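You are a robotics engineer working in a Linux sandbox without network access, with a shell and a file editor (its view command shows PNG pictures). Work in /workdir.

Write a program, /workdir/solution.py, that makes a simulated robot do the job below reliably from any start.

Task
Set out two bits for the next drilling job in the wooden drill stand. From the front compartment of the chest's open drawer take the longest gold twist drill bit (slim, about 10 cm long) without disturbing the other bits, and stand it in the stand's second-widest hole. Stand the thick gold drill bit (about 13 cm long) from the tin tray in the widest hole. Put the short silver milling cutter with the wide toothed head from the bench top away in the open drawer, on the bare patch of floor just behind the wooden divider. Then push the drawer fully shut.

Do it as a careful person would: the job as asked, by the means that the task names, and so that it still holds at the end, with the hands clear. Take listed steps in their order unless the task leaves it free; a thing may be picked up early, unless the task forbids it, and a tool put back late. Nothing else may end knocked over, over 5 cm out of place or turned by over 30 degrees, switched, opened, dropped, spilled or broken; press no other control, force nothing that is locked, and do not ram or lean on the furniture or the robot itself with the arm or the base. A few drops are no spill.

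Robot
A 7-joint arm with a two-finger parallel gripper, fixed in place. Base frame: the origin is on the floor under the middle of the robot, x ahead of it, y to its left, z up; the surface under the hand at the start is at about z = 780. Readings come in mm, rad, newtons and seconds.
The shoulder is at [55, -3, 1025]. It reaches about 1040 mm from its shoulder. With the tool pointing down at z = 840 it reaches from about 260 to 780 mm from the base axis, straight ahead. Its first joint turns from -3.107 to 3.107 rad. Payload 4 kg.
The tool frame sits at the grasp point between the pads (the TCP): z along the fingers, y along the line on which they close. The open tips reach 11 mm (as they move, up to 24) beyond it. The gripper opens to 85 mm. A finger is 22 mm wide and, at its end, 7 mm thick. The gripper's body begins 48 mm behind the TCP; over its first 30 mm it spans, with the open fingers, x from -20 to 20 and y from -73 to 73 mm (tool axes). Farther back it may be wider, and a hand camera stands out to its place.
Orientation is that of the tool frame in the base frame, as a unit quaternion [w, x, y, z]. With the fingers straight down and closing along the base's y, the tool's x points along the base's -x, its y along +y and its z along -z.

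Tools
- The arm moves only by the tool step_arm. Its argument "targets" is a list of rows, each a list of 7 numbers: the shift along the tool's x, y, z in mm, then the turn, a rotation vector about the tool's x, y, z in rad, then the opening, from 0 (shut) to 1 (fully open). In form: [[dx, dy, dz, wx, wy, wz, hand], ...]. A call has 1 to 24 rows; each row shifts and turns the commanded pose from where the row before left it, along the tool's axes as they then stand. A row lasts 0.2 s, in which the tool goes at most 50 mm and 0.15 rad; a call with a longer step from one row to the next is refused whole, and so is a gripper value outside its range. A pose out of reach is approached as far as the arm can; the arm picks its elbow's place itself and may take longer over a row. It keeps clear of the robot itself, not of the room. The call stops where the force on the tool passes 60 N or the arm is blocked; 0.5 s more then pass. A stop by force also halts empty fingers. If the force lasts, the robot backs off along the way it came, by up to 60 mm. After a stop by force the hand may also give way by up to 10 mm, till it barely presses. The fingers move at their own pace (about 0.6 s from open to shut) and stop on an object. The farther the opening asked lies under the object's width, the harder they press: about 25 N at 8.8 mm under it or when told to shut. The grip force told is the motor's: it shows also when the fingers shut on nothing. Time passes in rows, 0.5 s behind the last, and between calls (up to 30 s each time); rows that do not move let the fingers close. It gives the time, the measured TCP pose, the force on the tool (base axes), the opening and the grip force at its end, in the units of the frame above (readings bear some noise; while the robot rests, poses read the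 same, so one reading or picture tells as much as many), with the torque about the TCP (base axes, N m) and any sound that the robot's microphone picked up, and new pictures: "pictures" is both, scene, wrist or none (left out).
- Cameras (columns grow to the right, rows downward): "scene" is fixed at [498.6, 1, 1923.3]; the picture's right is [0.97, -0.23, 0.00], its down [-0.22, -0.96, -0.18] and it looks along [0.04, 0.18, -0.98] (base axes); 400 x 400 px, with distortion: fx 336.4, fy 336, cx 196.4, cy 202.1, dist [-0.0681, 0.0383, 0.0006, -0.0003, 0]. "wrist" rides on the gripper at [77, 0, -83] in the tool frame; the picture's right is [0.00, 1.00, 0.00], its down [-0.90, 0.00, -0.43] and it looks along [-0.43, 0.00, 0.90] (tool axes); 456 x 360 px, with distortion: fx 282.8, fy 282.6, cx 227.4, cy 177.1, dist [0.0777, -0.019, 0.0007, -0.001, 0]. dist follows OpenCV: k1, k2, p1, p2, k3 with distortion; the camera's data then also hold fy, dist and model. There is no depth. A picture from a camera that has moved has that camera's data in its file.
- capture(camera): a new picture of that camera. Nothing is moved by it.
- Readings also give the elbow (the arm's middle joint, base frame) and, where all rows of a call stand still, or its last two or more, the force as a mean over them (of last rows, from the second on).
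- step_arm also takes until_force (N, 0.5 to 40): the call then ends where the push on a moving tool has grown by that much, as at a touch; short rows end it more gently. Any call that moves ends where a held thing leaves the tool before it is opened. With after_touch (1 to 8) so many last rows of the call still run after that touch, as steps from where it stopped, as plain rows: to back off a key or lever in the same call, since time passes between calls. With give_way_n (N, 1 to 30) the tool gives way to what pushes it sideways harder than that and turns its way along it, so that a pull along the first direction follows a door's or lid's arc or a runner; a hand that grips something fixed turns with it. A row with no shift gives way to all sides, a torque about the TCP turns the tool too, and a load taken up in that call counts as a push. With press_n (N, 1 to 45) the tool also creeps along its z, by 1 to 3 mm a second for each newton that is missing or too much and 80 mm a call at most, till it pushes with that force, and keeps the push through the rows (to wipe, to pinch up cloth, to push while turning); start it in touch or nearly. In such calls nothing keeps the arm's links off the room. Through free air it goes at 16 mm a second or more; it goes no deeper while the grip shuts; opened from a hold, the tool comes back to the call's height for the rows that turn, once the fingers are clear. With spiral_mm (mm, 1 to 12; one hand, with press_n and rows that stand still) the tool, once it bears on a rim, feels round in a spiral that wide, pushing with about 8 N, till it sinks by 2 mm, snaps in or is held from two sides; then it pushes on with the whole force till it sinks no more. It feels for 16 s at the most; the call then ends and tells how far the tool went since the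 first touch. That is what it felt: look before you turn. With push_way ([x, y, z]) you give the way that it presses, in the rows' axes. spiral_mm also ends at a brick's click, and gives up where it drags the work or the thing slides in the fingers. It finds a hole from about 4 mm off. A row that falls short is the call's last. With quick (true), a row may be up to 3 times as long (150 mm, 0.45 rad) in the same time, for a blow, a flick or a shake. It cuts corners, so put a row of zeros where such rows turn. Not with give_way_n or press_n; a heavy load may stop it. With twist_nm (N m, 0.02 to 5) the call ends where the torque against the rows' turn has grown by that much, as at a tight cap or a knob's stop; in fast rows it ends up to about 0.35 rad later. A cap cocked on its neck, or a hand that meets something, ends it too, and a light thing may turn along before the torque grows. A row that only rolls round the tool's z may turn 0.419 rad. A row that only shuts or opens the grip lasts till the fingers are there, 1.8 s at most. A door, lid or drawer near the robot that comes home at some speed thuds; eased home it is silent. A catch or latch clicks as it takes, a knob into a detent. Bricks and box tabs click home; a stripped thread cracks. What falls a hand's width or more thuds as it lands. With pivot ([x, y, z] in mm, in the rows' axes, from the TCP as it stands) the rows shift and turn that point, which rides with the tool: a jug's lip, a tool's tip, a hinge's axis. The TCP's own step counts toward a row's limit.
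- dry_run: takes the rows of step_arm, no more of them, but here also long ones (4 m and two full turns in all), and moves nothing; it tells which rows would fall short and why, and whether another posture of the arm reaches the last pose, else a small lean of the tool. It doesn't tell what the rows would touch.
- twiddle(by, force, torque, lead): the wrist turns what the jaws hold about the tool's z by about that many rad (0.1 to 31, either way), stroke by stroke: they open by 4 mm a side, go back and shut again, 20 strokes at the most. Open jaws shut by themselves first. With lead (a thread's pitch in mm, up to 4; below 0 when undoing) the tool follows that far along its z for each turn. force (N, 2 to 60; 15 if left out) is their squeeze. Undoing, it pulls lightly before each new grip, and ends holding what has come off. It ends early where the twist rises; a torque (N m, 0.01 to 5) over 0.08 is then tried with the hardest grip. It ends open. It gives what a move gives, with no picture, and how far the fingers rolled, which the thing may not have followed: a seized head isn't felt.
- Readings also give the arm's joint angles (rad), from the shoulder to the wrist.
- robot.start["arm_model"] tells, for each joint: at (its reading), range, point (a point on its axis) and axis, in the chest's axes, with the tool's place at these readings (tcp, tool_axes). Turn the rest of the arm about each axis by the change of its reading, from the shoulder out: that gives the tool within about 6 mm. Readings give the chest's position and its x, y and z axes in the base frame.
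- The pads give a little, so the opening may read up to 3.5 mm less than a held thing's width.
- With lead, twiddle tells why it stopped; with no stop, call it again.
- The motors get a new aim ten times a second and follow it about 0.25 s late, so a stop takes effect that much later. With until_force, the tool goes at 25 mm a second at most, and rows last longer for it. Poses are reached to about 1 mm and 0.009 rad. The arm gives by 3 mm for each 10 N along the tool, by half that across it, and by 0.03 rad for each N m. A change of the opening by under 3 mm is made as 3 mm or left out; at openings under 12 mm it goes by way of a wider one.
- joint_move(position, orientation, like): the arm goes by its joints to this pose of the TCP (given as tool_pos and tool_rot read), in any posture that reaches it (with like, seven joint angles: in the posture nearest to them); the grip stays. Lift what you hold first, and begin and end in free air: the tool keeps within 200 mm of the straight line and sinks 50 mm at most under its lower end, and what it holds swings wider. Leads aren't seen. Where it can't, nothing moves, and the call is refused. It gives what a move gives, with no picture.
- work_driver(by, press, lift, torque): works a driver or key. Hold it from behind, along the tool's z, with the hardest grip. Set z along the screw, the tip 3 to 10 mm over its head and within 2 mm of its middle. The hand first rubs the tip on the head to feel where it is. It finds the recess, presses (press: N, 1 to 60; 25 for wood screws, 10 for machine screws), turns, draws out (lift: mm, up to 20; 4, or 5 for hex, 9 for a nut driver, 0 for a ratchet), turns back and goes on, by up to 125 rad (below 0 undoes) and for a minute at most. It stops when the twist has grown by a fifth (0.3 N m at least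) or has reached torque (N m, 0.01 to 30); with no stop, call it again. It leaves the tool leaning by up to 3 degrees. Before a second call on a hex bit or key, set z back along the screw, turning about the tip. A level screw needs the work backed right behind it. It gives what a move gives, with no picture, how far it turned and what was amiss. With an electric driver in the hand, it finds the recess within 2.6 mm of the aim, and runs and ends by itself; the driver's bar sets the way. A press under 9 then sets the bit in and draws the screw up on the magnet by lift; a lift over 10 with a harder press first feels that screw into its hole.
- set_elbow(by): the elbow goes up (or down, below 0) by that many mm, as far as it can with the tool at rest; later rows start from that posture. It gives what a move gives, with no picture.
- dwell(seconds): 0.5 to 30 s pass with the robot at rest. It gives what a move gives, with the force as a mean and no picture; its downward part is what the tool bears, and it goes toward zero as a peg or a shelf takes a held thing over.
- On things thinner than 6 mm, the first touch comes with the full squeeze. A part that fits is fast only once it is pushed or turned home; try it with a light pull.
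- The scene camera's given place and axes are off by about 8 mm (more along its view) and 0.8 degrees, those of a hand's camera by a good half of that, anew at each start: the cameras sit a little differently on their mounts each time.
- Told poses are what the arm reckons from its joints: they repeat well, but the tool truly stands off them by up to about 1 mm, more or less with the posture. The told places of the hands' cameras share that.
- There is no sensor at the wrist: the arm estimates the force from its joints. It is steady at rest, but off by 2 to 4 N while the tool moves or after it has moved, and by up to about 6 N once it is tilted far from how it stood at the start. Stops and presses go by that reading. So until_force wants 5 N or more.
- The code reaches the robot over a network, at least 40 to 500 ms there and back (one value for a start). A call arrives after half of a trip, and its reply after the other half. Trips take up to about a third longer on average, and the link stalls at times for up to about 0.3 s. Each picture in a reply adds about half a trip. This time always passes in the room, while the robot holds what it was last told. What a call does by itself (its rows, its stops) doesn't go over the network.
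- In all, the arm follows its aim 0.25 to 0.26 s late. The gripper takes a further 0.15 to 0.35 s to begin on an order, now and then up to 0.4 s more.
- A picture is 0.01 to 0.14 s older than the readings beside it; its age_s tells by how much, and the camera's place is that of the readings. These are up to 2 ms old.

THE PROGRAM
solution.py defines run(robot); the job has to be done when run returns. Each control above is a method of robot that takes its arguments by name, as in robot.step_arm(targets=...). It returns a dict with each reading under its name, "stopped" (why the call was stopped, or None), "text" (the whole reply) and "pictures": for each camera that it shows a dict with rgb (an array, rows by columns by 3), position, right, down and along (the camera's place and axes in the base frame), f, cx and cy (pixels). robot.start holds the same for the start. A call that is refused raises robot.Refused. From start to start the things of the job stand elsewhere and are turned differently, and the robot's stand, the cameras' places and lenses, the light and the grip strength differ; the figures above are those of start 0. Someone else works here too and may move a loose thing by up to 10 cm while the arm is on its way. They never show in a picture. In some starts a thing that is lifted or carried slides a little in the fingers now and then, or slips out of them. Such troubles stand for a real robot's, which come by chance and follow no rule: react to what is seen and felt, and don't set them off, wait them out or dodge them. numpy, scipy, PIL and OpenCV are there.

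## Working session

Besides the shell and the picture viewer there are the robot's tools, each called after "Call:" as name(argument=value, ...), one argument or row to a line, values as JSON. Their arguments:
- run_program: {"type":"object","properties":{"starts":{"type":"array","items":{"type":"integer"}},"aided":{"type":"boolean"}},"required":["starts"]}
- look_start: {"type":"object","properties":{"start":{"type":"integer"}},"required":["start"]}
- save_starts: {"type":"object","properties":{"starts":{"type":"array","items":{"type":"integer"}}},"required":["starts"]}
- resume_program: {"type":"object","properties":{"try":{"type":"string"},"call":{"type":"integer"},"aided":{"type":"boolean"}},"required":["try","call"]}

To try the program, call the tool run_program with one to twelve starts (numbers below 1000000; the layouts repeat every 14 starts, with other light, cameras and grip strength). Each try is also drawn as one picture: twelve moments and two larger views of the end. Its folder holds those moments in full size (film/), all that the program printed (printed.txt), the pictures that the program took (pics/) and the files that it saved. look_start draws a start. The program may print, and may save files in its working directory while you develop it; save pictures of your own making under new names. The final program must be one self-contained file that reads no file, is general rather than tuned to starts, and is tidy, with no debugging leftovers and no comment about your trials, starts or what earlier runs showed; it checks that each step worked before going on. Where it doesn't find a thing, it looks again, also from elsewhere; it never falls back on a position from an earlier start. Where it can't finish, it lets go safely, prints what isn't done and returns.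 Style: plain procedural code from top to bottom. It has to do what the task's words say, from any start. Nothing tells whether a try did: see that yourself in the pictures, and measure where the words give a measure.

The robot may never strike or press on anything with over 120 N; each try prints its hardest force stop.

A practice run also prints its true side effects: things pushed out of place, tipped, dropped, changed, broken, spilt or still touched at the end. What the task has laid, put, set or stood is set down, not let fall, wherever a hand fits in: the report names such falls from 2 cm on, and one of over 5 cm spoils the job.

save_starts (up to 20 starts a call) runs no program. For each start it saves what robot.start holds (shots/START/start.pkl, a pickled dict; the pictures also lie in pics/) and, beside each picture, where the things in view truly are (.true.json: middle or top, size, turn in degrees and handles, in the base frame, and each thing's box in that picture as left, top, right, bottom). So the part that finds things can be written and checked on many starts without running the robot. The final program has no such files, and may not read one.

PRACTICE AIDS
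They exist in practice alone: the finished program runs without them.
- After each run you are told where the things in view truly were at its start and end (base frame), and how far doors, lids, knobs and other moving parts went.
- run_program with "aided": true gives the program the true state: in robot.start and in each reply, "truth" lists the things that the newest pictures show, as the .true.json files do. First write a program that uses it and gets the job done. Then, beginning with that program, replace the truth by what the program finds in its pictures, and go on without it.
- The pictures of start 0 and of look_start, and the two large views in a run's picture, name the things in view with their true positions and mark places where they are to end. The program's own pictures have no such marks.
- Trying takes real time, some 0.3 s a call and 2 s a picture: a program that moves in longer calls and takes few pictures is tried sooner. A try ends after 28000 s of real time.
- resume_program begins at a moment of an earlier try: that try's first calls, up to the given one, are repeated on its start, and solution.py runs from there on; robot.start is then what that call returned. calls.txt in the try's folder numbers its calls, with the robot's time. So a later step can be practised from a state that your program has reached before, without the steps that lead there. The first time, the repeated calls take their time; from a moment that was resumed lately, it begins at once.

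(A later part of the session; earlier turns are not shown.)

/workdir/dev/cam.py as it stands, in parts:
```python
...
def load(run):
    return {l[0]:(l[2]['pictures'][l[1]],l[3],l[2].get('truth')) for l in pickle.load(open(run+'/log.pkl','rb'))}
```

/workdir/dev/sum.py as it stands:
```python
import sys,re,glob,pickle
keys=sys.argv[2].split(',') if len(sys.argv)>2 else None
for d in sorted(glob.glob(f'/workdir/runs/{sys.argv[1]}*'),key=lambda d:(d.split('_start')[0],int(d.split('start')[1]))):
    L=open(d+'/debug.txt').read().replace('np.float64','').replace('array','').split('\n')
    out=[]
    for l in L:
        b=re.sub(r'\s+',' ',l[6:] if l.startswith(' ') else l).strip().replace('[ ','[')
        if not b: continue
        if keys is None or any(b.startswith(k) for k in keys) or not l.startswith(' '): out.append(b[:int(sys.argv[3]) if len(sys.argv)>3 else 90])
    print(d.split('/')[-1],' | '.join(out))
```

Call:
run_program(
  starts=[5,6,7,8,9,11,12,13],
  aided=true,
)

```text
start 5: the program ran to its end; ended at 284 s after 126 calls; force stops 0; side effects: none; picture: runs/029_start5/film.png
truly, at the start (base frame, mm): 6.8 mm twist drill bit middle [556.0, 311.0, 1015.0], turned -42.0 degrees; used 10 mm twist drill bit middle [584.0, -62.0, 789.0], turned -84.0 degrees; 10 mm hole of the drill stand top [338.0, 521.0, 790.0], turned 167.0 degrees; T-slot mill middle [355.0, 193.0, 788.0], turned -115.0 degrees; drill drawer middle [639.0, 250.0, 1051.0], slid to 232.0 (shut 0.0, open 285.0); corner rounding mill middle [568.0, 259.0, 1012.0], turned 11.0 degrees; wooden tube middle [618.0, 228.0, 1016.0], turned 34.0 degrees; 3 mm twist drill bit middle [555.0, 283.0, 1006.0], turned 11.0 degrees; end mill middle [580.0, 275.0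, 1010.0], turned 10.0 degrees; used 6.5 mm twist drill bit middle [522.0, -50.0, 787.0], turned -88.0 degrees; left eye shield middle [754.0, -123.0, 995.0], turned to -0.0 degrees (shut 0.0, open 95.0); 4 mm twist drill bit middle [536.0, -40.0, 786.0], turned -87.0 degrees; used 8 mm twist drill bit middle [553.0, -56.0, 788.0], turned -86.0 degrees; 3.5 mm twist drill bit middle [566.0, 300.0, 1007.0], turned 11.0 degrees
truly, at the end (base frame, mm): 6.8 mm twist drill bit middle [365.0, 516.0, 837.0], turned 168.0 degrees; 8 mm hole of the drill stand top [366.0, 516.0, 790.0], turned 167.0 degrees; used 10 mm twist drill bit middle [337.0, 523.0, 856.0], turned 167.0 degrees; 10 mm hole of the drill stand top [337.0, 523.0, 790.0], turned 167.0 degrees; drill drawer middle [871.0, 250.0, 1051.0], slid to 0.0 (shut 0.0, open 285.0); hand tool drawer middle [871.0, 250.0, 1198.0], slid to 0.0 (shut 0.0, open 285.0); ear defenders middle [900.0, 250.0, 1346.0], turned -75.0 degrees; odds and ends drawer middle [869.0, 250.0, 874.0], slid to 0.0 (shut 0.0, open 285.0); centre punch middle [600.0, 120.0, 785.0], turned -22.0 degrees; left eye shield middle [754.0, -123.0, 995.0], turned to -0.0 degrees (shut 0.0, open 95.0); digital caliper middle [620.0, 545.0, 784.0], turned -90.0 degrees
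truly, parts that move: drill drawer slides from 0 (shut) to 285 (open) mm: 232 at the start, -0 to 232 on the way, 0 at the end; left eye shield turns from 0 (shut) to 95 (open) degrees: -0 at the start, -0 to -0 on the way, -0 at the end; caliper slider slides from 0 (shut) to 140 (open) mm: 0 at the start, 0 to 0 on the way, 0 at the end; left tool rest slides from 0 (shut) to 14 (open) mm: 0 at the start, 0 to 0 on the way, 0 at the end; left tool rest knob turns from 0 (shut) to 90 (open) degrees: 0 at the start, 0 to 0 on the way, 0 at the end; 3-8 mm drill case lid turns from 0 (shut) to 150 (open) degrees: -0 at the start, -0 to -0 on the way, -0 at the end; hand tool drawer slides from 0 (shut) to 285 (open) mm: 0 at the start, 0 to 0 on the way, 0 at the end; odds and ends drawer slides from 0 (shut) to 285 (open) mm: 0 at the start, 0 to 0 on the way, 0 at the end
Done.

start 6: the program ran to its end; ended at 242 s after 120 calls; force stops 0; side effects: none; picture: runs/029_start6/film.png
truly, at the start (base frame, mm): 6.8 mm twist drill bit middle [556.0, 211.0, 1015.0], turned -42.0 degrees; 8 mm hole of the drill stand top [360.0, 418.0, 790.0], turned 169.0 degrees; used 10 mm twist drill bit middle [584.0, -162.0, 789.0], turned -84.0 degrees; 10 mm hole of the drill stand top [330.0, 423.0, 790.0], turned 169.0 degrees; T-slot mill middle [409.0, 100.0, 788.0], turned 100.0 degrees; drill drawer middle [639.0, 150.0, 1051.0], slid to 232.0 (shut 0.0, open 285.0); 9 mm twist drill bit middle [573.0, 239.0, 1015.0], turned -22.0 degrees; 5.5 mm twist drill bit middle [568.0, 234.0, 1008.0], turned 9.0 degrees; 3.5 mm twist drill bit middle [566.0, 215.0, 1007.0], turned 10.0 degrees; 4.5 mm twist drill bit middle [568.0, 266.0, 1007.0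], turned 1.0 degrees; 5.5 mm twist drill bit middle [569.0, 250.0, 1008.0], turned 4.0 degrees; 5.5 mm twist drill bit middle [570.0, 228.0, 1008.0], turned 9.0 degrees; 3.5 mm twist drill bit middle [566.0, 200.0, 1007.0], turned 11.0 degrees; centre drill middle [597.0, 210.0, 1010.0], turned 11.0 degrees; 5 mm twist drill bit middle [419.0, 406.0, 833.0], turned 117.0 degrees
truly, at the end (base frame, mm): 6.8 mm twist drill bit middle [361.0, 423.0, 837.0], turned 160.0 degrees; 8 mm hole of the drill stand top [363.0, 423.0, 790.0], turned 166.0 degrees; used 10 mm twist drill bit middle [334.0, 430.0, 856.0], turned 166.0 degrees; 10 mm hole of the drill stand top [334.0, 430.0, 790.0], turned 166.0 degrees; drill drawer middle [871.0, 150.0, 1051.0], slid to 0.0 (shut 0.0, open 285.0); hand tool drawer middle [871.0, 150.0, 1198.0], slid to 0.0 (shut 0.0, open 285.0); ear defenders middle [900.0, 150.0, 1346.0], turned -75.0 degrees; odds and ends drawer middle [869.0, 150.0, 874.0], slid to 0.0 (shut 0.0, open 285.0); centre punch middle [600.0, 20.0, 785.0], turned -22.0 degrees; left eye shield middle [754.0, -223.0, 995.0], turned to -0.0 degrees (shut 0.0, open 95.0); digital caliper middle [620.0, 445.0, 784.0], turned -90.0 degrees
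truly, parts that move: drill drawer slides from 0 (shut) to 285 (open) mm: 232 at the start, -0 to 232 on the way, 0 at the end; caliper slider slides from 0 (shut) to 140 (open) mm: 0 at the start, 0 to 0 on the way, 0 at the end; 3-8 mm drill case lid turns from 0 (shut) to 150 (open) degrees: -0 at the start, -0 to -0 on the way, -0 at the end; left eye shield turns from 0 (shut) to 95 (open) degrees: -0 at the start, -0 to -0 on the way, -0 at the end; left tool rest slides from 0 (shut) to 14 (open) mm: 0 at the start, 0 to 0 on the way, 0 at the end; left tool rest knob turns from 0 (shut) to 90 (open) degrees: 0 at the start, 0 to 0 on the way, 0 at the end; grinder switch turns from -7 (shut) to 7 (open) degrees: -7 at the start, -7 to -7 on the way, -7 at the end; hand tool drawer slides from 0 (shut) to 285 (open) mm: 0 at the start, 0 to 0 on the way, 0 at the end
Done.

start 7: the program ran to its end; ended at 293 s after 129 calls; force stops 0; side effects: none; picture: runs/029_start7/film.png
truly, at the start (base frame, mm): 8 mm hole of the drill stand top [368.0, 350.0, 790.0], turned -90.0 degrees; used 10 mm twist drill bit middle [584.0, -162.0, 789.0], turned -84.0 degrees; 10 mm hole of the drill stand top [368.0, 320.0, 790.0], turned -90.0 degrees; T-slot mill middle [309.0, 73.0, 788.0], turned 85.0 degrees; drill drawer back compartment top [672.0, 122.0, 1005.0], turned -90.0 degrees; drill drawer middle [639.0, 150.0, 1051.0], slid to 232.0 (shut 0.0, open 285.0); stub drill bit middle [560.0, 112.0, 1013.0], turned 7.0 degrees; spotting drill middle [567.0, 87.0, 1009.0], turned -1.0 degrees; thread tap middle [592.0, 65.0, 1007.0], turned 9.0 degrees; centre drill middle [586.0, 96.0, 1008.0], turned 2.0 degrees; countersink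 middle [598.0, 37.0, 1008.0], turned -1.0 degrees; centre drill middle [599.0, 50.0, 1007.0], turned 5.0 degrees; corner rounding mill middle [568.0, 159.0, 1012.0], turned 11.0 degrees; countersink middle [600.0, 75.0, 1007.0], turned 7.0 degrees; wooden cap middle [618.0, 62.0, 1017.0], turned 34.0 degrees; end mill middle [580.0, 175.0, 1010.0], turned 10.0 degrees
truly, at the end (base frame, mm): 6.8 mm twist drill bit middle [367.0, 352.0, 837.0], turned 149.0 degrees; 8 mm hole of the drill stand top [369.0, 351.0, 790.0], turned -90.0 degrees; used 10 mm twist drill bit middle [369.0, 321.0, 856.0], turned -94.0 degrees; 10 mm hole of the drill stand top [369.0, 321.0, 790.0], turned -90.0 degrees; drill drawer middle [871.0, 150.0, 1051.0], slid to 0.0 (shut 0.0, open 285.0); hand tool drawer middle [871.0, 150.0, 1198.0], slid to 0.0 (shut 0.0, open 285.0); ear defenders middle [900.0, 150.0, 1346.0], turned -75.0 degrees; odds and ends drawer middle [869.0, 150.0, 874.0], slid to 0.0 (shut 0.0, open 285.0); centre punch middle [600.0, 20.0, 785.0], turned -22.0 degrees; left eye shield middle [754.0, -223.0, 995.0], turned to -0.0 degrees (shut 0.0, open 95.0); digital caliper middle [620.0, 445.0, 784.0], turned -90.0 degrees
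truly, parts that move: drill drawer slides from 0 (shut) to 285 (open) mm: 232 at the start, -0 to 232 on the way, 0 at the end; caliper slider slides from 0 (shut) to 140 (open) mm: 0 at the start, 0 to 0 on the way, 0 at the end; parts scale tare button slides from 0 (shut) to 2 (open) mm: -0 at the start, -0 to -0 on the way, -0 at the end; left eye shield turns from 0 (shut) to 95 (open) degrees: -0 at the start, -0 to -0 on the way, -0 at the end; left tool rest slides from 0 (shut) to 14 (open) mm: 0 at the start, 0 to 0 on the way, 0 at the end; left tool rest knob turns from 0 (shut) to 90 (open) degrees: 0 at the start, 0 to 0 on the way, 0 at the end; hand tool drawer slides from 0 (shut) to 285 (open) mm: 0 at the start, 0 to 0 on the way, 0 at the end; odds and ends drawer slides from 0 (shut) to 285 (open) mm: 0 at the start, 0 to 0 on the way, 0 at the end
Done.

start 8: the program ran to its end; ended at 324 s after 131 calls; force stops 0; side effects: none; picture: runs/029_start8/film.png
truly, at the start (base frame, mm): 6.8 mm twist drill bit middle [606.0, 211.0, 1015.0], turned -42.0 degrees; 8 mm hole of the drill stand top [418.0, 384.0, 790.0], turned -150.0 degrees; used 10 mm twist drill bit middle [634.0, -162.0, 789.0], turned -84.0 degrees; 10 mm hole of the drill stand top [392.0, 369.0, 790.0], turned -150.0 degrees; T-slot mill middle [422.0, 94.0, 788.0], turned 25.0 degrees; drill drawer middle [689.0, 150.0, 1051.0], slid to 232.0 (shut 0.0, open 285.0); 3 mm twist drill bit middle [594.0, 145.0, 1009.0], turned 11.0 degrees; 9 mm twist drill bit middle [623.0, 239.0, 1015.0], turned -22.0 degrees; 3.5 mm twist drill bit middle [616.0, 215.0, 1007.0], turned 10.0 degrees; 3.5 mm twist drill bit middle [616.0, 199.0, 1007.0],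 turned 11.0 degrees; 5.5 mm twist drill bit middle [618.0, 234.0, 1008.0], turned 9.0 degrees; 5 mm twist drill bit middle [617.0, 257.0, 1007.0], turned 1.0 degrees; 5.5 mm twist drill bit middle [620.0, 228.0, 1008.0], turned 9.0 degrees; 5.5 mm twist drill bit middle [619.0, 250.0, 1008.0], turned 4.0 degrees; 3.5 mm twist drill bit middle [620.0, 219.0, 1007.0], turned 9.0 degrees; 4.5 mm twist drill bit middle [618.0, 266.0, 1007.0], turned 1.0 degrees
truly, at the end (base frame, mm): 6.8 mm twist drill bit middle [420.0, 390.0, 837.0], turned 156.0 degrees; 8 mm hole of the drill stand top [421.0, 389.0, 790.0], turned -151.0 degrees; used 10 mm twist drill bit middle [395.0, 375.0, 856.0], turned -154.0 degrees; 10 mm hole of the drill stand top [395.0, 375.0, 790.0], turned -151.0 degrees; T-slot mill middle [422.0, 94.0, 788.0], turned 25.0 degrees; drill drawer middle [689.0, 150.0, 1051.0], slid to 232.0 (shut 0.0, open 285.0); 5 mm twist drill bit middle [474.0, 418.0, 833.0], turned 154.0 degrees; drill stand middle [447.0, 404.0, 800.0], turned -151.0 degrees; 4 mm twist drill bit middle [500.0, 433.0, 827.0], turned -154.0 degrees; 4.5 mm twist drill bit middle [618.0, 266.0, 1007.0], turned 1.0 degrees; 5 mm twist drill bit middle [617.0, 257.0, 1007.0], turned 1.0 degrees; 5.5 mm twist drill bit middle [619.0, 250.0, 1008.0], turned 4.0 degrees; 5.5 mm twist drill bit middle [618.0, 234.0, 1008.0], turned 9.0 degrees; 4 mm twist drill bit middle [622.0, 240.0, 1007.0], turned 7.0 degrees; 9 mm twist drill bit middle [623.0, 239.0, 1015.0], turned -22.0 degrees; 5.5 mm twist drill bit middle [620.0, 228.0, 1008.0], turned 9.0 degrees
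truly, parts that move: drill drawer slides from 0 (shut) to 285 (open) mm: 232 at the start, 232 to 232 on the way, 232 at the end; caliper slider slides from 0 (shut) to 140 (open) mm: 0 at the start, 0 to 0 on the way, 0 at the end; left eye shield turns from 0 (shut) to 95 (open) degrees: -0 at the start, -0 to -0 on the way, -0 at the end; left tool rest slides from 0 (shut) to 14 (open) mm: 0 at the start, 0 to 0 on the way, 0 at the end; left tool rest knob turns from 0 (shut) to 90 (open) degrees: 0 at the start, 0 to 0 on the way, 0 at the end; parts scale tare button slides from 0 (shut) to 2 (open) mm: -0 at the start, -0 to -0 on the way, -0 at the end
milling cutter is not where it seemed to be.
Trying again: the milling cutter is not where it seemed to be.
Trying again: the milling cutter is not where it seemed to be.
Trying again: the milling cutter is not where it seemed to be.
Trying again: the milling cutter is not where it seemed to be.
Stopped because the milling cutter is not to be found. Not done: put the cutter away, shut the drawer.

start 9: the program ran to its end; ended at 313 s after 169 calls; force stops 0; side effects: none; picture: runs/029_start9/film.png
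truly, at the start (base frame, mm): 6.8 mm twist drill bit middle [556.0, 311.0, 1015.0], turned -42.0 degrees; 8 mm hole of the drill stand top [398.0, 528.0, 790.0], turned 73.0 degrees; used 10 mm twist drill bit middle [584.0, -62.0, 789.0], turned -84.0 degrees; 10 mm hole of the drill stand top [407.0, 556.0, 790.0], turned 73.0 degrees; T-slot mill middle [393.0, 190.0, 788.0], turned -23.0 degrees; drill drawer back compartment top [672.0, 222.0, 1005.0], turned -90.0 degrees; drill drawer middle [639.0, 250.0, 1051.0], slid to 232.0 (shut 0.0, open 285.0); 3 mm twist drill bit middle [544.0, 245.0, 1009.0], turned 11.0 degrees; 3.5 mm twist drill bit middle [545.0, 241.0, 1007.0], turned 27.0 degrees
truly, at the end (base frame, mm): 6.8 mm twist drill bit middle [398.0, 531.0, 837.0], turned -172.0 degrees; 8 mm hole of the drill stand top [400.0, 531.0, 790.0], turned 71.0 degrees; used 10 mm twist drill bit middle [410.0, 560.0, 856.0], turned 74.0 degrees; 10 mm hole of the drill stand top [410.0, 560.0, 790.0], turned 71.0 degrees; drill drawer middle [871.0, 250.0, 1051.0], slid to 0.0 (shut 0.0, open 285.0); hand tool drawer middle [871.0, 250.0, 1198.0], slid to 0.0 (shut 0.0, open 285.0); ear defenders middle [900.0, 250.0, 1346.0], turned -75.0 degrees; odds and ends drawer middle [869.0, 250.0, 874.0], slid to 0.0 (shut 0.0, open 285.0); centre punch middle [600.0, 120.0, 785.0], turned -22.0 degrees; left eye shield middle [754.0, -123.0, 995.0], turned to -0.0 degrees (shut 0.0, open 95.0); digital caliper middle [620.0, 545.0, 784.0], turned -90.0 degrees
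truly, parts that move: drill drawer slides from 0 (shut) to 285 (open) mm: 232 at the start, -0 to 232 on the way, 0 at the end; caliper slider slides from 0 (shut) to 140 (open) mm: 0 at the start, 0 to 0 on the way, 0 at the end; left eye shield turns from 0 (shut) to 95 (open) degrees: -0 at the start, -0 to -0 on the way, -0 at the end; parts scale tare button slides from 0 (shut) to 2 (open) mm: -0 at the start, -0 to -0 on the way, -0 at the end; hand tool drawer slides from 0 (shut) to 285 (open) mm: 0 at the start, 0 to 0 on the way, 0 at the end; odds and ends drawer slides from 0 (shut) to 285 (open) mm: 0 at the start, 0 to 0 on the way, 0 at the end
Trying again: the bit does not find its hole.
Done.

start 11: the program ran to its end; ended at 270 s after 127 calls; force stops 0; side effects: none; picture: runs/029_start11/film.png
truly, at the start (base frame, mm): 6.8 mm twist drill bit middle [606.0, 211.0, 1015.0], turned -42.0 degrees; 8 mm hole of the drill stand top [430.0, 370.0, 790.0], turned -90.0 degrees; used 10 mm twist drill bit middle [634.0, -162.0, 789.0], turned -84.0 degrees; 10 mm hole of the drill stand top [430.0, 340.0, 790.0], turned -90.0 degrees; T-slot mill middle [480.0, 85.0, 788.0], turned -121.0 degrees; drill drawer back compartment top [722.0, 122.0, 1005.0], turned -90.0 degrees; drill drawer middle [689.0, 150.0, 1051.0], slid to 232.0 (shut 0.0, open 285.0); steel dowel pin middle [593.0, 35.0, 1008.0], turned -3.0 degrees; centre finder middle [597.0, 41.0, 1007.0], turned -7.0 degrees; thread tap middle [606.0, 46.0, 1010.0], turned -4.0 degrees; spotting drill middle [598.0, 76.0, 1009.0], turned 4.0 degrees; end mill middle [612.0, 65.0, 1007.0], turned 8.0 degrees; countersink middle [648.0, 38.0, 1008.0],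 turned -1.0 degrees; spotting drill middle [617.0, 87.0, 1009.0], turned -1.0 degrees; thread tap middle [643.0, 55.0, 1007.0], turned 9.0 degrees; centre drill middle [649.0, 50.0, 1007.0], turned 5.0 degrees
truly, at the end (base frame, mm): 8 mm hole of the drill stand top [434.0, 373.0, 790.0], turned -89.0 degrees; used 10 mm twist drill bit middle [434.0, 343.0, 856.0], turned -84.0 degrees; 10 mm hole of the drill stand top [434.0, 343.0, 790.0], turned -89.0 degrees; drill drawer middle [921.0, 150.0, 1051.0], slid to 0.0 (shut 0.0, open 285.0); hand tool drawer middle [921.0, 150.0, 1198.0], slid to 0.0 (shut 0.0, open 285.0); ear defenders middle [950.0, 150.0, 1346.0], turned -75.0 degrees; odds and ends drawer middle [919.0, 150.0, 874.0], slid to 0.0 (shut 0.0, open 285.0); centre punch middle [650.0, 20.0, 785.0], turned -22.0 degrees; left eye shield middle [804.0, -223.0, 995.0], turned to -0.0 degrees (shut 0.0, open 95.0); digital caliper middle [669.0, 445.0, 784.0], turned -90.0 degrees
truly, parts that move: drill drawer slides from 0 (shut) to 285 (open) mm: 232 at the start, -0 to 232 on the way, 0 at the end; left eye shield turns from 0 (shut) to 95 (open) degrees: -0 at the start, -0 to -0 on the way, -0 at the end; left tool rest slides from 0 (shut) to 14 (open) mm: 0 at the start, 0 to 0 on the way, 0 at the end; left tool rest knob turns from 0 (shut) to 90 (open) degrees: 0 at the start, 0 to 0 on the way, 0 at the end; hand tool drawer slides from 0 (shut) to 285 (open) mm: 0 at the start, 0 to 0 on the way, 0 at the end; odds and ends drawer slides from 0 (shut) to 285 (open) mm: 0 at the start, 0 to 0 on the way, 0 at the end
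Done.

start 12: the program ran to its end; ended at 285 s after 122 calls; force stops 0; side effects: none; picture: runs/029_start12/film.png
truly, at the start (base frame, mm): 6.8 mm twist drill bit middle [606.0, 211.0, 1015.0], turned -42.0 degrees; 8 mm hole of the drill stand top [451.0, 445.0, 790.0], turned 80.0 degrees; used 10 mm twist drill bit middle [634.0, -162.0, 789.0], turned -84.0 degrees; 10 mm hole of the drill stand top [456.0, 475.0, 790.0], turned 80.0 degrees; T-slot mill middle [478.0, 109.0, 788.0], turned 158.0 degrees; drill drawer back compartment top [722.0, 122.0, 1005.0], turned -90.0 degrees; drill drawer middle [689.0, 150.0, 1051.0], slid to 232.0 (shut 0.0, open 285.0); steel dowel pin middle [593.0, 34.0, 1008.0], turned -3.0 degrees; centre finder middle [597.0, 41.0, 1007.0], turned -7.0 degrees; thread tap middle [606.0, 46.0, 1010.0], turned -4.0 degrees; spotting drill middle [598.0, 76.0, 1009.0], turned 4.0 degrees; end mill middle [612.0, 65.0, 1007.0], turned 8.0 degrees; thread tap middle [646.0, 33.0, 1007.0], turned -1.0 degrees; countersink middle [648.0, 37.0, 1008.0], turned -1.0 degrees; thread tap middle [644.0, 42.0, 1007.0], turned -2.0 degrees; spotting drill middle [617.0, 87.0, 1009.0], turned -1.0 degrees
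truly, at the end (base frame, mm): 8 mm hole of the drill stand top [452.0, 445.0, 790.0], turned 80.0 degrees; used 10 mm twist drill bit middle [457.0, 474.0, 856.0], turned 85.0 degrees; 10 mm hole of the drill stand top [457.0, 474.0, 790.0], turned 80.0 degrees; drill drawer middle [921.0, 150.0, 1051.0], slid to 0.0 (shut 0.0, open 285.0); hand tool drawer middle [921.0, 150.0, 1198.0], slid to 0.0 (shut 0.0, open 285.0); ear defenders middle [950.0, 150.0, 1346.0], turned -75.0 degrees; odds and ends drawer middle [919.0, 150.0, 874.0], slid to 0.0 (shut 0.0, open 285.0); centre punch middle [650.0, 20.0, 785.0], turned -22.0 degrees; left eye shield middle [804.0, -223.0, 995.0], turned to -0.0 degrees (shut 0.0, open 95.0); digital caliper middle [670.0, 445.0, 784.0], turned -90.0 degrees
truly, parts that move: drill drawer slides from 0 (shut) to 285 (open) mm: 232 at the start, -0 to 232 on the way, 0 at the end; caliper slider slides from 0 (shut) to 140 (open) mm: 0 at the start, 0 to 0 on the way, 0 at the end; parts scale tare button slides from 0 (shut) to 2 (open) mm: -0 at the start, -0 to -0 on the way, -0 at the end; left eye shield turns from 0 (shut) to 95 (open) degrees: -0 at the start, -0 to -0 on the way, -0 at the end; left tool rest slides from 0 (shut) to 14 (open) mm: 0 at the start, 0 to 0 on the way, 0 at the end; left tool rest knob turns from 0 (shut) to 90 (open) degrees: 0 at the start, 0 to 0 on the way, 0 at the end; hand tool drawer slides from 0 (shut) to 285 (open) mm: 0 at the start, 0 to 0 on the way, 0 at the end; odds and ends drawer slides from 0 (shut) to 285 (open) mm: 0 at the start, 0 to 0 on the way, 0 at the end
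Done.

start 13: the program ran to its end; ended at 263 s after 131 calls; force stops 0; side effects: none; picture: runs/029_start13/film.png
truly, at the start (base frame, mm): 6.8 mm twist drill bit middle [606.0, 311.0, 1015.0], turned -42.0 degrees; 8 mm hole of the drill stand top [434.0, 515.0, 790.0], turned 63.0 degrees; used 10 mm twist drill bit middle [634.0, -62.0, 789.0], turned -84.0 degrees; 10 mm hole of the drill stand top [447.0, 541.0, 790.0], turned 63.0 degrees; T-slot mill middle [412.0, 208.0, 788.0], turned -23.0 degrees; drill drawer back compartment top [722.0, 222.0, 1005.0], turned -90.0 degrees; drill drawer middle [689.0, 250.0, 1051.0], slid to 232.0 (shut 0.0, open 285.0); 3 mm twist drill bit middle [594.0, 245.0, 1009.0], turned 11.0 degrees; 3 mm twist drill bit middle [605.0, 283.0, 1006.0], turned 11.0 degrees; 4 mm twist drill bit middle [608.0, 236.0, 1010.0], turned 22.0 degrees; 4 mm twist drill bit middle [393.0, 434.0, 827.0], turned -118.0 degrees; stub drill bit middle [610.0, 212.0, 1013.0], turned 7.0 degrees; spotting drill middle [598.0, 176.0, 1009.0], turned 4.0 degrees; 3.5 mm twist drill bit middle [616.0, 299.0, 1007.0], turned 11.0 degrees; 3.5 mm twist drill bit middle [616.0, 315.0, 1007.0], turned 10.0 degrees; 3 mm twist drill bit middle [617.0, 282.0, 1006.0], turned 11.0 degrees
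truly, at the end (base frame, mm): 6.8 mm twist drill bit middle [433.0, 512.0, 837.0], turned -170.0 degrees; 8 mm hole of the drill stand top [435.0, 513.0, 790.0], turned 62.0 degrees; used 10 mm twist drill bit middle [449.0, 539.0, 856.0], turned 66.0 degrees; 10 mm hole of the drill stand top [449.0, 539.0, 790.0], turned 62.0 degrees; drill drawer middle [921.0, 250.0, 1051.0], slid to 0.0 (shut 0.0, open 285.0); hand tool drawer middle [921.0, 250.0, 1198.0], slid to 0.0 (shut 0.0, open 285.0); ear defenders middle [950.0, 250.0, 1346.0], turned -75.0 degrees; odds and ends drawer middle [919.0, 250.0, 874.0], slid to 0.0 (shut 0.0, open 285.0); centre punch middle [650.0, 120.0, 785.0], turned -22.0 degrees; left eye shield middle [804.0, -123.0, 995.0], turned to -0.0 degrees (shut 0.0, open 95.0); digital caliper middle [670.0, 545.0, 784.0], turned -90.0 degrees
truly, parts that move: drill drawer slides from 0 (shut) to 285 (open) mm: 232 at the start, -0 to 232 on the way, 0 at the end; caliper slider slides from 0 (shut) to 140 (open) mm: 0 at the start, 0 to 0 on the way, 0 at the end; left eye shield turns from 0 (shut) to 95 (open) degrees: -0 at the start, -0 to -0 on the way, -0 at the end; left tool rest slides from 0 (shut) to 14 (open) mm: 0 at the start, 0 to 0 on the way, 0 at the end; left tool rest knob turns from 0 (shut) to 90 (open) degrees: 0 at the start, 0 to 0 on the way, 0 at the end; parts scale tare button slides from 0 (shut) to 2 (open) mm: -0 at the start, -0 to -0 on the way, -0 at the end; hand tool drawer slides from 0 (shut) to 285 (open) mm: 0 at the start, 0 to 0 on the way, 0 at the end; odds and ends drawer slides from 0 (shut) to 285 (open) mm: 0 at the start, 0 to 0 on the way, 0 at the end
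Done.
```

```bash
cd /workdir; grep -n -A40 "recognise milling" runs/029_start8/debug.txt | cut -c1-170 | head -40; echo; sed -n '/standing/,$p' runs/029_start9/debug.txt | cut -c1-170 | head -100
```

```text
50:  216 recognise milling cutter 0.44 [419.95  94.97 788.  ]
51-  220 plan {'about': 0, 'lean': 0, 'side': -6, 'shift': array([-80.  ,  -0.18,   0.  ]), 'unlean': 0, 'cost': np.float64(2.601801166110487)} 20 [ 0.44  0.06  0.    2.0
52:  224 recognise milling cutter 0.33 [419.45  93.65 788.  ]
53:  224 recognise milling cutter 0.0 [426.65  94.67 788.  ]
54-Trying again: the milling cutter is not where it seemed to be.
55:  230 recognise milling cutter 0.35 [418.37  95.52 788.  ]
56-  233 plan {'about': 0, 'lean': 0, 'side': -6, 'shift': array([-80.  ,  -0.18,   0.  ]), 'unlean': 0, 'cost': np.float64(2.601801166110487)} 20 [ 0.44  0.06  0.    2.0
57:  238 recognise milling cutter 0.33 [420.09  94.1  788.  ]
58:  238 recognise milling cutter 0.0 [426.42  95.13 788.  ]
59-Trying again: the milling cutter is not where it seemed to be.
60:  244 recognise milling cutter 0.16 [422.63  95.49 788.  ]
61:  251 recognise milling cutter 0.12 [ 547.66 -349.44  788.  ]
62:  261 recognise milling cutter 0.13 [679.5  523.87 788.  ]
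63:  266 recognise milling cutter 0.07 [240.83 766.32 788.  ]
64:  272 recognise milling cutter 0.04 [448.72  80.8  788.  ]
65:  282 recognise milling cutter 0.36 [419.59  98.06 788.  ]
66-  284 plan {'about': 0, 'lean': 0, 'side': -6, 'shift': array([-80.  ,  -0.18,   0.  ]), 'unlean': 0, 'cost': np.float64(2.601801166110487)} 20 [ 0.45  0.06  0.    2.0
67:  290 recognise milling cutter 0.4 [421.22  94.41 788.  ]
68:  290 recognise milling cutter 0.01 [485.12 125.84 788.  ]
69-Trying again: the milling cutter is not where it seemed to be.
70:  297 recognise milling cutter 0.23 [417.1   96.38 788.  ]
71-  300 plan {'about': 0, 'lean': 0, 'side': 0, 'shift': array([-80.  ,  -0.18,   0.  ]), 'unlean': 0, 'cost': np.float64(0.8018011661104874)} 19 [0.33 0.06 0.   2.06 0.
72:  305 recognise milling cutter 0.36 [420.55  93.54 788.  ]
73:  305 recognise milling cutter 0.01 [426.95  94.66 788.  ]
74-Trying again: the milling cutter is not where it seemed to be.
75:  310 recognise milling cutter 0.47 [420.19  94.57 788.  ]
76-  312 plan {'about': 0, 'lean': 0, 'side': -6, 'shift': array([-80.  ,  -0.18,   0.  ]), 'unlean': 0, 'cost': np.float64(2.601801166110487)} 20 [ 0.44  0.06  0.    2.0
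77:  316 recognise milling cutter 0.38 [420.6   93.66 788.  ]
78:  316 recognise milling cutter 0.0 [488.71 117.07 788.  ]
79-Trying again: the milling cutter is not where it seemed to be.
80:  324 recognise milling cutter 0.35 [419.02  95.45 788.  ]
81:  324 recognise milling cutter 0.07 [239.21 339.89 788.  ]
82-Stopped because the milling cutter is not to be found. Not done: put the cutter away, shut the drawer.

   66 standing -20 -15.0 16 [ 1.52  1.09  0.    1.05  1.24  1.71 -2.19]
   72 hole [1.99 1.09] 4.27 1.0
   74 butt -2.25 4.27
   78 hold [282.5  161.5  303.61] [13.73  2.66  0.75] [-0.99 -0.01  0.15  0.83  0.5   0.09]
   78 hold [282.5  162.22 303.61] [13.93  2.61  0.92] [-0.88 -0.1   0.12  0.89  0.61  0.12]
   81 hole [-0.35  0.05] 4.32 0.96
   83 over 0 [-0.01 -0.19  4.65]
   87 entered [ 0.62  1.38 -1.85] [-1.33 -3.66 -6.69] None
   90 depth 0.0 29.9 [-1.3 -2.   2.9]
   96 stands 20 1.0
   96 recognise thick gold bit 0.41 [ 588.09 -108.97  787.  ]
   96    shank [(0.41, 0.17), (0.39, 1.29)]
   99 plan {'about': 0, 'lean': -10, 'side': 0, 'shift': array([0., 0., 0.]), 'unlean': 0, 'cost': np.float64(0.0)} 20 [-0.23  0.61  0.    1.25 -0.17  1.34 -1.2 ]
  111 recognise thick gold bit 0.75 [ 589.72 -105.28  787.  ]
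  111    shank [(0.75, 0.39), (0.65, 3.13)]
  111 plan {'about': 0, 'lean': -10, 'side': 0, 'shift': array([0., 0., 0.]), 'unlean': 0, 'cost': np.float64(0.0)} 20 [-0.21  0.61  0.    1.26 -0.17  1.33 -1.21]
  114 recognise thick gold bit 0.74 [ 589.77 -105.78  787.  ]
  114    shank [(0.74, 0.93), (0.72, 2.76)]
  121 fit 2 [ 2.    0.61  1.29  0.42 -0.15  4.55] 0.81
  125 last look 0.7 [-4.2   0.    0.01] -0.0
  125 fit 1 [-0.11  0.11 -0.   -0.05 -0.    4.53] 0.64
  125 true [584.0, -62.0, 789.0] -84.0 in found frame [ 0.46 -0.88  0.71] -0.37
  128 touched [ 0.8  -0.59  0.07]
  130 grip [ 0.8  -0.19  0.67] 9.9
  145 hold [259.5  78.5] [16.54  2.18 -0.18] [ 0.09 -0.04  1.36 -0.12]
  145 stand 0.46 [387.03 493.63 820.  ] 73.5 0.92
  145 standing -20 15.0 9 [ 1.5   1.1   0.    0.9   1.19  1.69 -2.07]
  151 hole [2.   1.22] 5.34 1.0
  153 butt 5.5 2.96
  156 hold [260.5  84.5 311.2] [13.86 -0.39 -0.48] [ 1.73 -0.98 -0.21 -1.   -0.32  0.25]
  156 hold [260.5   78.42 311.2 ] [12.69  0.01 -1.59] [ 0.5   0.26 -0.02 -1.18 -1.06 -0.25]
  159 hole [-0.25  0.13] 5.29 1.0
  164 over 3 [ 0.27 -0.55  4.97]
  169 entered [-0.61 -2.31  2.67] [ 0.06  2.1  -1.5 ] None
  172 hole [0.02 1.57] 5.3 1.0
  174 over 0 [-0.08 -0.27  4.08]
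  178 entered [-0.78 -1.94  2.73] [ 0.58  2.07 -2.3 ] None
  181 hole [0.7  1.86] 5.31 1.0
  183 over 0 [ 0.09 -0.22  3.75]
  188 entered [-0.12 -2.41  2.19] [ 0.28  1.67 -2.37] None
Trying again: the bit does not find its hole.
  198 hold [262.5  84.5] [16.34  0.36  0.16] [-0.08  0.04 -0.1   0.11]
  198 stand 0.46 [387.44 499.09 820.  ] 73.5 0.96
  198 standing -20 15.0 9 [ 1.5   1.12  0.    0.86  1.19  1.7  -2.04]
  204 hole [2.19 0.93] 5.31 1.0
  206 butt 5.5 2.83
  209 hold [262.5   89.5  312.78] [13.6  -2.13 -0.75] [ 1.66 -0.83 -0.19 -1.05 -0.5   0.16]
  209 hold [262.5   84.57 312.78] [12.66 -1.81 -1.68] [ 0.67  0.18 -0.03 -1.19 -1.12 -0.23]
  212 hole [ 0.06 -0.07] 5.33 1.0
  214 over 0 [ 0.14 -0.09  4.2 ]
  218 entered [-0.63 -1.65  0.52] [ 1.56  1.56 -4.94] None
  220 depth 0.0 5.7 [ 1.1 -3.3 -0.4]
  222 depth 1.5 5.52 [-1.5 -2.6 -0.7]
  225 depth -1.5 15.23 [-1.2 -1.2 -1.5]
  227 depth 3.5 13.86 [-1.8 -1.6  0.5]
  229 depth -3.5 15.53 [ 2.  -2.4 -1.8]
  232 depth 0.0 30.51 [ 0.3 -0.7  1.4]
  238 stands 20 1.0
  242 recognise milling cutter 0.42 [393.98 189.01 788.  ]
  245 plan {'about': 180, 'lean': -6, 'side': 0, 'shift': array([-40.  ,   0.06,   0.  ]), 'unlean': 0, 'cost': np.float64(2.2005530310671517)} 20 [0.66 0.15 0.   1.96 0.
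  252 recognise milling cutter 0.44 [398.44 189.21 788.  ]
  256 last look 0.2 [ 1.84 -1.14  0.  ] 2.0
  256 true [393.0, 190.0, 788.0] -23.0 in found frame [-5.29 -1.49  0.  ] 1.0
  259 touched [-1.03  0.26 -2.65]
  261 grip [-0.63  0.56 -1.55] 12.0
  264 lay {'about': 180, 'lean': np.float64(-6.0), 'side': -21, 'shift': array([-70. ,   0.1,   0. ]), 'unlean': 0, 'cost': np.float64(3.8509678043675155)} 4 [0.54 0.47 0
  275 laid [-0.62  0.05  0.84]
  286 covered 77
  287 push -15 14.01 [ 1.16  0.08  0.    1.76  0.77  1.27 -1.64]
  302 pushed 217.5 False 211.16 [-17.7  -3.4  -1.4] [ 0.96  0.46  0.29  1.54  1.09  0.82 -1.66]
  311 pushed 248.5 True 231.7 [-5.8 -1.  -0.2] [ 0.95  0.5   0.32  1.53  1.15  0.77 -1.72]
Done.
```

```bash
cd /workdir && ls runs/029_start8/pics | tail -30 | head -12; python3 - <<'EOF'
import pickle
print([l[0] for l in pickle.load(open('/workdir/runs/029_start8/log.pkl','rb'))])
EOF
cat dev/show.py
```

```text
122_wrist.json
122_wrist.png
125_wrist.json
125_wrist.png
128_wrist.json
128_wrist.png
131_wrist.json
131_wrist.png
134_wrist.json
134_wrist.png
138_wrist.json
138_wrist.png
['00_bench_view', '01_bench_view', '02_bench_view', '03_drawer_view', '04_drawer_view', '05_come_over', '06_side_views', '07_side_views', '08_last_look', '09_view_stand', '10_hover', '11_hover', '12_hover', '13_stand_bit', '14_come_over', '15_side_views', '16_side_views', '17_last_look', '18_view_stand', '19_hover', '20_hover', '21_hover', '22_stand_bit', '23_low_view', '24_come_over', '25_low_view', '26_come_over', '27_low_view', '28_low_view', '29_low_view', '30_low_view', '31_bench_view', '32_bench_view', '33_come_over', '34_bench_view', '35_come_over', '36_low_view', '37_come_over', '38_low_view']
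import sys; sys.path.insert(0,'/workdir/dev')
from cam import *
# show.py run scale cols names...
L=load(sys.argv[1]); sc=float(sys.argv[2]); cols=int(sys.argv[3]); names=sys.argv[4:] or list(L)
ims=[]
for n in names:
    im=cv2.resize(L[n][0]['rgb'][...,::-1],None,fx=sc,fy=sc,interpolation=cv2.INTER_CUBIC if sc>1 else cv2.INTER_AREA).copy(); cv2.putText(im,n,(4,14),0,.5,(0,255,0),1); ims.append(im)
while len(ims)%cols: ims.append(ims[0]*0)
cv2.imwrite('/workdir/dev/tmp.png',np.vstack([np.hstack(ims[i:i+cols]) for i in range(0,len(ims),cols)]))
```

```bash
cd /workdir && python3 dev/show.py runs/029_start8 1.2 2 24_come_over 35_come_over; python3 dev/sum.py 029 hold,over,entered,depth,hole 60 | cut -c1-1500
```

```text
029_start5 hold [281.5 152.5] [11.81 0.47 -0.03] [0.02 -0.01 0.04 -0.02 | hole [-0.1 0.12] 4.23 1.0 | hold [282.5 152.5 305.56] [12.64 1.24 0.84] [-0.85 -0.05 0.1 | hold [282.5 152.47 305.56] [12.63 1.24 0.84] [-0.85 -0.05 0. | hole [-0.07 0.15] 4.2 1.0 | over 0 [-0.33 0.03 3.43] | entered [-0.16 -1.51 -1.93] [-0.28 4.03 -6.62] None | depth 0.0 30.12 [1.5 -3. 1.4] | hold [259.5 56.5] [10.46 -0.04 -0.55] [0.24 -0.12 0.23 -0.37 | hole [0.23 0.15] 5.28 1.0 | hold [259.5 5.5 318.6] [4.62 2.47 -3.63] [-4.76 18.36 0.22 - | hold [259.5 56.25 318.6 ] [9.07 -0.4 -0.82] [0.57 -0.05 -0.0 | hole [-0.13 -0.01] 5.19 1.0 | over 1 [-0.19 0.16 4.51] | entered [0.11 1.8 0.2 ] [-0.76 -2.55 -4.26] None | depth 0.0 30.1 [2.5 -3.2 1.2] | Done.
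029_start6 hold [281.5 159.5] [11.59 -0.43 -0.37] [0.24 -0.16 0.62 -0.2 | hole [-0.43 0.54] 4.23 1.0 | hold [281.5 159.5 305.07] [12.42 0.49 0.52] [-0.07 -0.32 0.0 | hold [281.5 159.17 305.07] [12.32 0.51 0.44] [-0.11 -0.28 0. | hole [0.29 -0.23] 4.26 1.0 | over 0 [0.16 0.24 4.68] | entered [-0.8 -1.03 -2.07] [0.68 3.73 -6. ] None | depth 0.0 30.06 [-1.8 -3.3 -4.1] | hold [258.5 63.5] [10.87 1.32 -0.23] [0.1 -0.05 0.1 -0.15] | hole [-0.63 0.09] 5.22 1.0 | hold [258.5 8.5 315.31] [4.02 3.68 -4.39] [-5.72 20.21 0.26  | hold [258.5 63.39 315.31] [9.48 0.74 -0.73] [0.36 0.19 -0.03 | hole [0.13 0.31] 5.24 1.0 | over 0 [0.45 0.06 4.48] | entered [-0.4 -2.3 0.77] [0.78 1.48 -5.84] None | depth 0.0 24.33 [-1.8 -3.4 -4.4] | depth 1.5 29.9 [-1.5 -2.9 -2.6] | Done.
029_start7 hold [275.5 155.5] [11.49 0.58 -0.37] [0.25 -0.17 0.6 -0.24] | hole [1.3 0.42] 4.18 0.96 | hold [275.5 155.5 298.65] [12.51 1.3 0.25] [-0.28 -0.15 0.06 | hold [275.5 155.15 298.65] [12.41 1.32 0.16] [-0.33 -0.11 0. | hole [0.08 -0.01] 4.47 0.88 | over 1 [-0.49 -0. 3.73] | entered [-1.13 -1.15 -1.42] [1.32 2.48 -6.41] None | depth 0.0 30.02 [-1.7 -0.9 1. ] | hold [253.5 65.5] [10.46 1.46 -0.34] [0.17 -0.09 0.15 -0.23] | hole [1.15 0.68] 5.33 0.88 | hold [254.5 5.5 311.09] [3.37 4.19 -3.87] [-5.94 22.47 0.16  | hold [254.5 65.31 311.09] [9.19 1.11 -0.09] [0.27 -0.03 -0.0 | hole [-0.25 0.02] 5.33 1.0 | over 2 [-0.21 -0.35 4.21] | entered [-0.11 1.75 -0.19] [-0.34 -1.92 -3.97] None | depth 0.0 29.89 [-1.4 -0.5 2.3] | Done.
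029_start8 hold [279.5 171.5] [17.92 3.29 -0.05] [0.04 -0.02 0.07 -0.03 | hole [2.36 -0.47] 4.19 0.96 | hold [280.5 172.5 299.07] [18.22 3.58 0.69] [-0.23 -0.16 0.0 | hold [280.5 171.46 299.07] [17.98 3.66 0.48] [-0.36 -0.03 0. | hole [-0.11 -0.15] 4.22 1.0 | over 1 [-0.22 0.1 4.61] | entered [-0.7 -1.26 -1.49] [1.29 3.58 -6.22] None | depth 0.0 29.91 [3.3 -2.7 2. ] | hold [265.5 78.5] [10.38 1.92 -0.3 ] [0.14 -0.08 0.14 -0.2 ] | hole [1.86 0.03] 5.25 1.0 | hold [265.5 82.5 322.03] [10.21 2.13 1.4 ] [1.77 -2.21 -0.28 | hold [265.5 78.35 322.03] [9.47 2.37 0.76] [0.97 -1.14 -0.16 | hole [-0.17 -0.19] 5.2 1.0 | over 0 [0.44 -0.07 3.36] | entered [-0.08 -1.96 0.51] [0.93 2.19 -6.31] None | depth 0.0 30.2 [3.9 -2.4 1.9] | Trying again: the milling cutter is not where it seemed to b | Trying again: the milling cutter is not where it seemed to b | Trying again: the milling cutter is not where it seemed to b | Trying again: the milling cutter is not where it seemed to b | Trying again: the milling cutter is not where it seemed to b | Stopped because the milling cutter is not to be found. Not d
029_start9 hold [281.5 162.5] [12.71 1.31 -0.31] [0.21 -0.14 0.47 -0.21 | hole [1.99 1.09] 4.27 1.0 | hold [282.5 161.5 303.61] [13.73 2.66 0.75] [-0.99 -0.01 0.1 | hold [282.5 162.22 303.61] [13.93 2.61 0.92] [-0.88 -0.1 0.1 | hole [-0.35 0.05] 4.32 0.96 | over 0 [-0.01 -0.19 4.65] | entered [0.62 1.38 -1.85] [-1.33 -3.66 -6.69] None | depth 0.0 29.9 [-1.3 -2. 2.9] | hold [259.5 78.5] [16.54 2.18 -0.18] [0.09 -0.04 1.36 -0.12] | hole [2. 1.22] 5.34 1.0 | hold [260.5 84.5 311.2] [13.86 -0.39 -0.48] [1.73 -0.98 -0.2 | hold [260.5 78.42 311.2 ] [12.69 0.01 -1.59] [0.5 0.26 -0.02 | hole [-0.25 0.13] 5.29 1.0 | over 3 [0.27 -0.55 4.97] | entered [-0.61 -2.31 2.67] [0.06 2.1 -1.5 ] None | hole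 [0.02 1.57] 5.3 1.0 | over 0 [-0.08 -0.27 4.08] | entered [-0.78 -1.94 2.73] [0.58 2.07 -2.3 ] None | hole [0.7 1.86] 5.31 1.0 | over 0 [0.09 -0.22 3.75] | entered [-0.12 -2.41 2.19] [0.28 1.67 -2.37] None | Trying again: the bit does not find its hole. | hold [262.5 84.5] [16.34 0.36 0.16] [-0.08 0.04 -0.1 0.11] | hole [2.19 0.93] 5.31 1.0 | hold [262.5 89.5 312.78] [13.6 -2.13 -0.75] [1.66 -0.83 -0.1 | hold [262.5 84.57 312.78] [12.66 -1.81 -1.68] [0.67 0.18 -0. | hole [0.06 -0.07] 5.33 1.0 | over 0 [0.14 -0.09 4.2 ] | entered [-0.63 -1.65 0.52] [1.56 1.56 -4.94] None | depth 0.0 5.7 [1.1 -3.3 -0.4] | depth 1.5 5.52 [-1.5 -2.6 -0.7] | depth -1.5 15.23 [-1.2 -1.2 -1.5] | depth 3.5 13.86 [-1.8 -1.6 0.5] | depth -3.5 15.53 [2. -2.4 -1.8] | depth 0.0 30.51 [0.3 -0.7 1.4] | Done.
029_start11 hold [282.5 164.5] [13.2 2.68 0.33] [-0.22 0.14 -0.5 0.22] | hole [-1.96 0.53] 4.28 1.0 | hold [282.5 164.5 304.5] [13.77 3.95 1.53] [-0.23 -0.27 -0.0 | hold [282.5 164.79 304.5 ] [13.85 3.94 1.59] [-0.2 -0.31 -0. | hole [-0.04 -0.08] 4.28 1.0 | over 0 [0.25 0.06 3.25] | entered [-0.34 -1.15 -1.88] [1.59 4.08 -6.64] None | depth 0.0 29.84 [-1.1 1. -2.3] | hold [263.5 79.5] [11.2 1.6 -0.12] [0.06 -0.03 0.06 -0.08] | hole [-2.11 -0.3 ] 5.27 1.0 | hold [263.5 83.5 318.3] [10.21 0.52 -0.11] [1.2 -0.89 -0.16  | hold [263.5 79.44 318.3 ] [9.46 0.76 -0.78] [0.42 0.15 -0.04 | hole [0.12 -0.13] 5.23 1.0 | over 1 [-0.14 0.34 3.86] | entered [-0.31 2.09 0.22] [0.33 -1.72 -4.17] None | depth 0.0 29.95 [-0.6 1.3 -1.4] | Done.
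029_start12 hold [283.5 174.5] [18.26 2.85 -0.09] [0.06 -0.04 0.13 -0.06 | hole [-0.34 0.36] 4.33 0.88 | hold [283.5 174.5 302.28] [18.3 2.83 -0.15] [-0.01 -0.01 0.0 | hold [283.5 174.43 302.28] [18.29 2.83 -0.16] [-0.02 0. 0.01 | hole [0.31 0.08] 4.28 0.92 | over 1 [0.1 0.15 3.81] | entered [1.08 1.1 -2.59] [-1.72 -3.64 -7.51] None | depth 0.0 29.77 [-4.8 -1.8 7.1] | hold [268.5 76.5] [11.39 2.17 -0.48] [0.22 -0.11 0.23 -0.32] | hole [-0.3 0.4] 5.23 0.96 | hold [269.5 5.5 325.62] [2.67 5. -5.03] [-7.31 25.85 0.15 -1 | hold [269.5 76.28 325.62] [9.38 1.43 -0.56] [0.48 -0.03 -0.0 | hole [0.2 0.07] 5.26 1.0 | over 1 [-0.33 0.04 4.43] | entered [-0.47 -1.8 0.16] [1.13 2.64 -6.64] None | depth 0.0 30.24 [-5.1 -0.1 3.3] | Done.
029_start13 hold [275.5 160.5] [12.6 -0.57 -0.31] [0.22 -0.15 0.99 -0.21 | hole [-1.21 0.32] 4.13 1.0 | hold [275.5 160.5 297.37] [13.7 0.4 0.57] [-0.29 -0.19 0.04  | hold [275.5 160.19 297.37] [13.61 0.42 0.49] [-0.33 -0.15 0. | hole [-0.05 -0.25] 4.12 0.83 | over 0 [-0.15 0.26 3.54] | entered [0.53 2.03 -1.39] [-1.36 -2.09 -6.6 ] None | depth 0.0 30.03 [0.4 2.5 3.7] | hold [249.5 73.5] [18.26 3.59 -0.12] [0.06 -0.03 1.4 -0.08] | hole [-0.71 0.22] 5.23 1.0 | hold [250.5 77.5 300.93] [13.96 0.4 -1.35] [1.48 -0.56 -0.14 | hold [250.5 73.45 300.93] [13.14 0.67 -2.11] [0.67 0.31 -0.0 | hole [-0.15 -0.08] 5.22 1.0 | over 1 [0.23 0.21 4.84] | entered [-1.28 -1.88 0.17] [1.08 0.67 -4.34] None | depth 0.0 4.69 [0.5 -0.5 2.6] | depth 1.5 4.65 [0. 1. 2.7] | depth -1.5 9.64 [1.4 -0.7 0.9] | depth 3.5 8.28 [-0.8 1.9 2.9] | depth -3.5 30.7 [1.2 0.3 7.2] | Done.
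```

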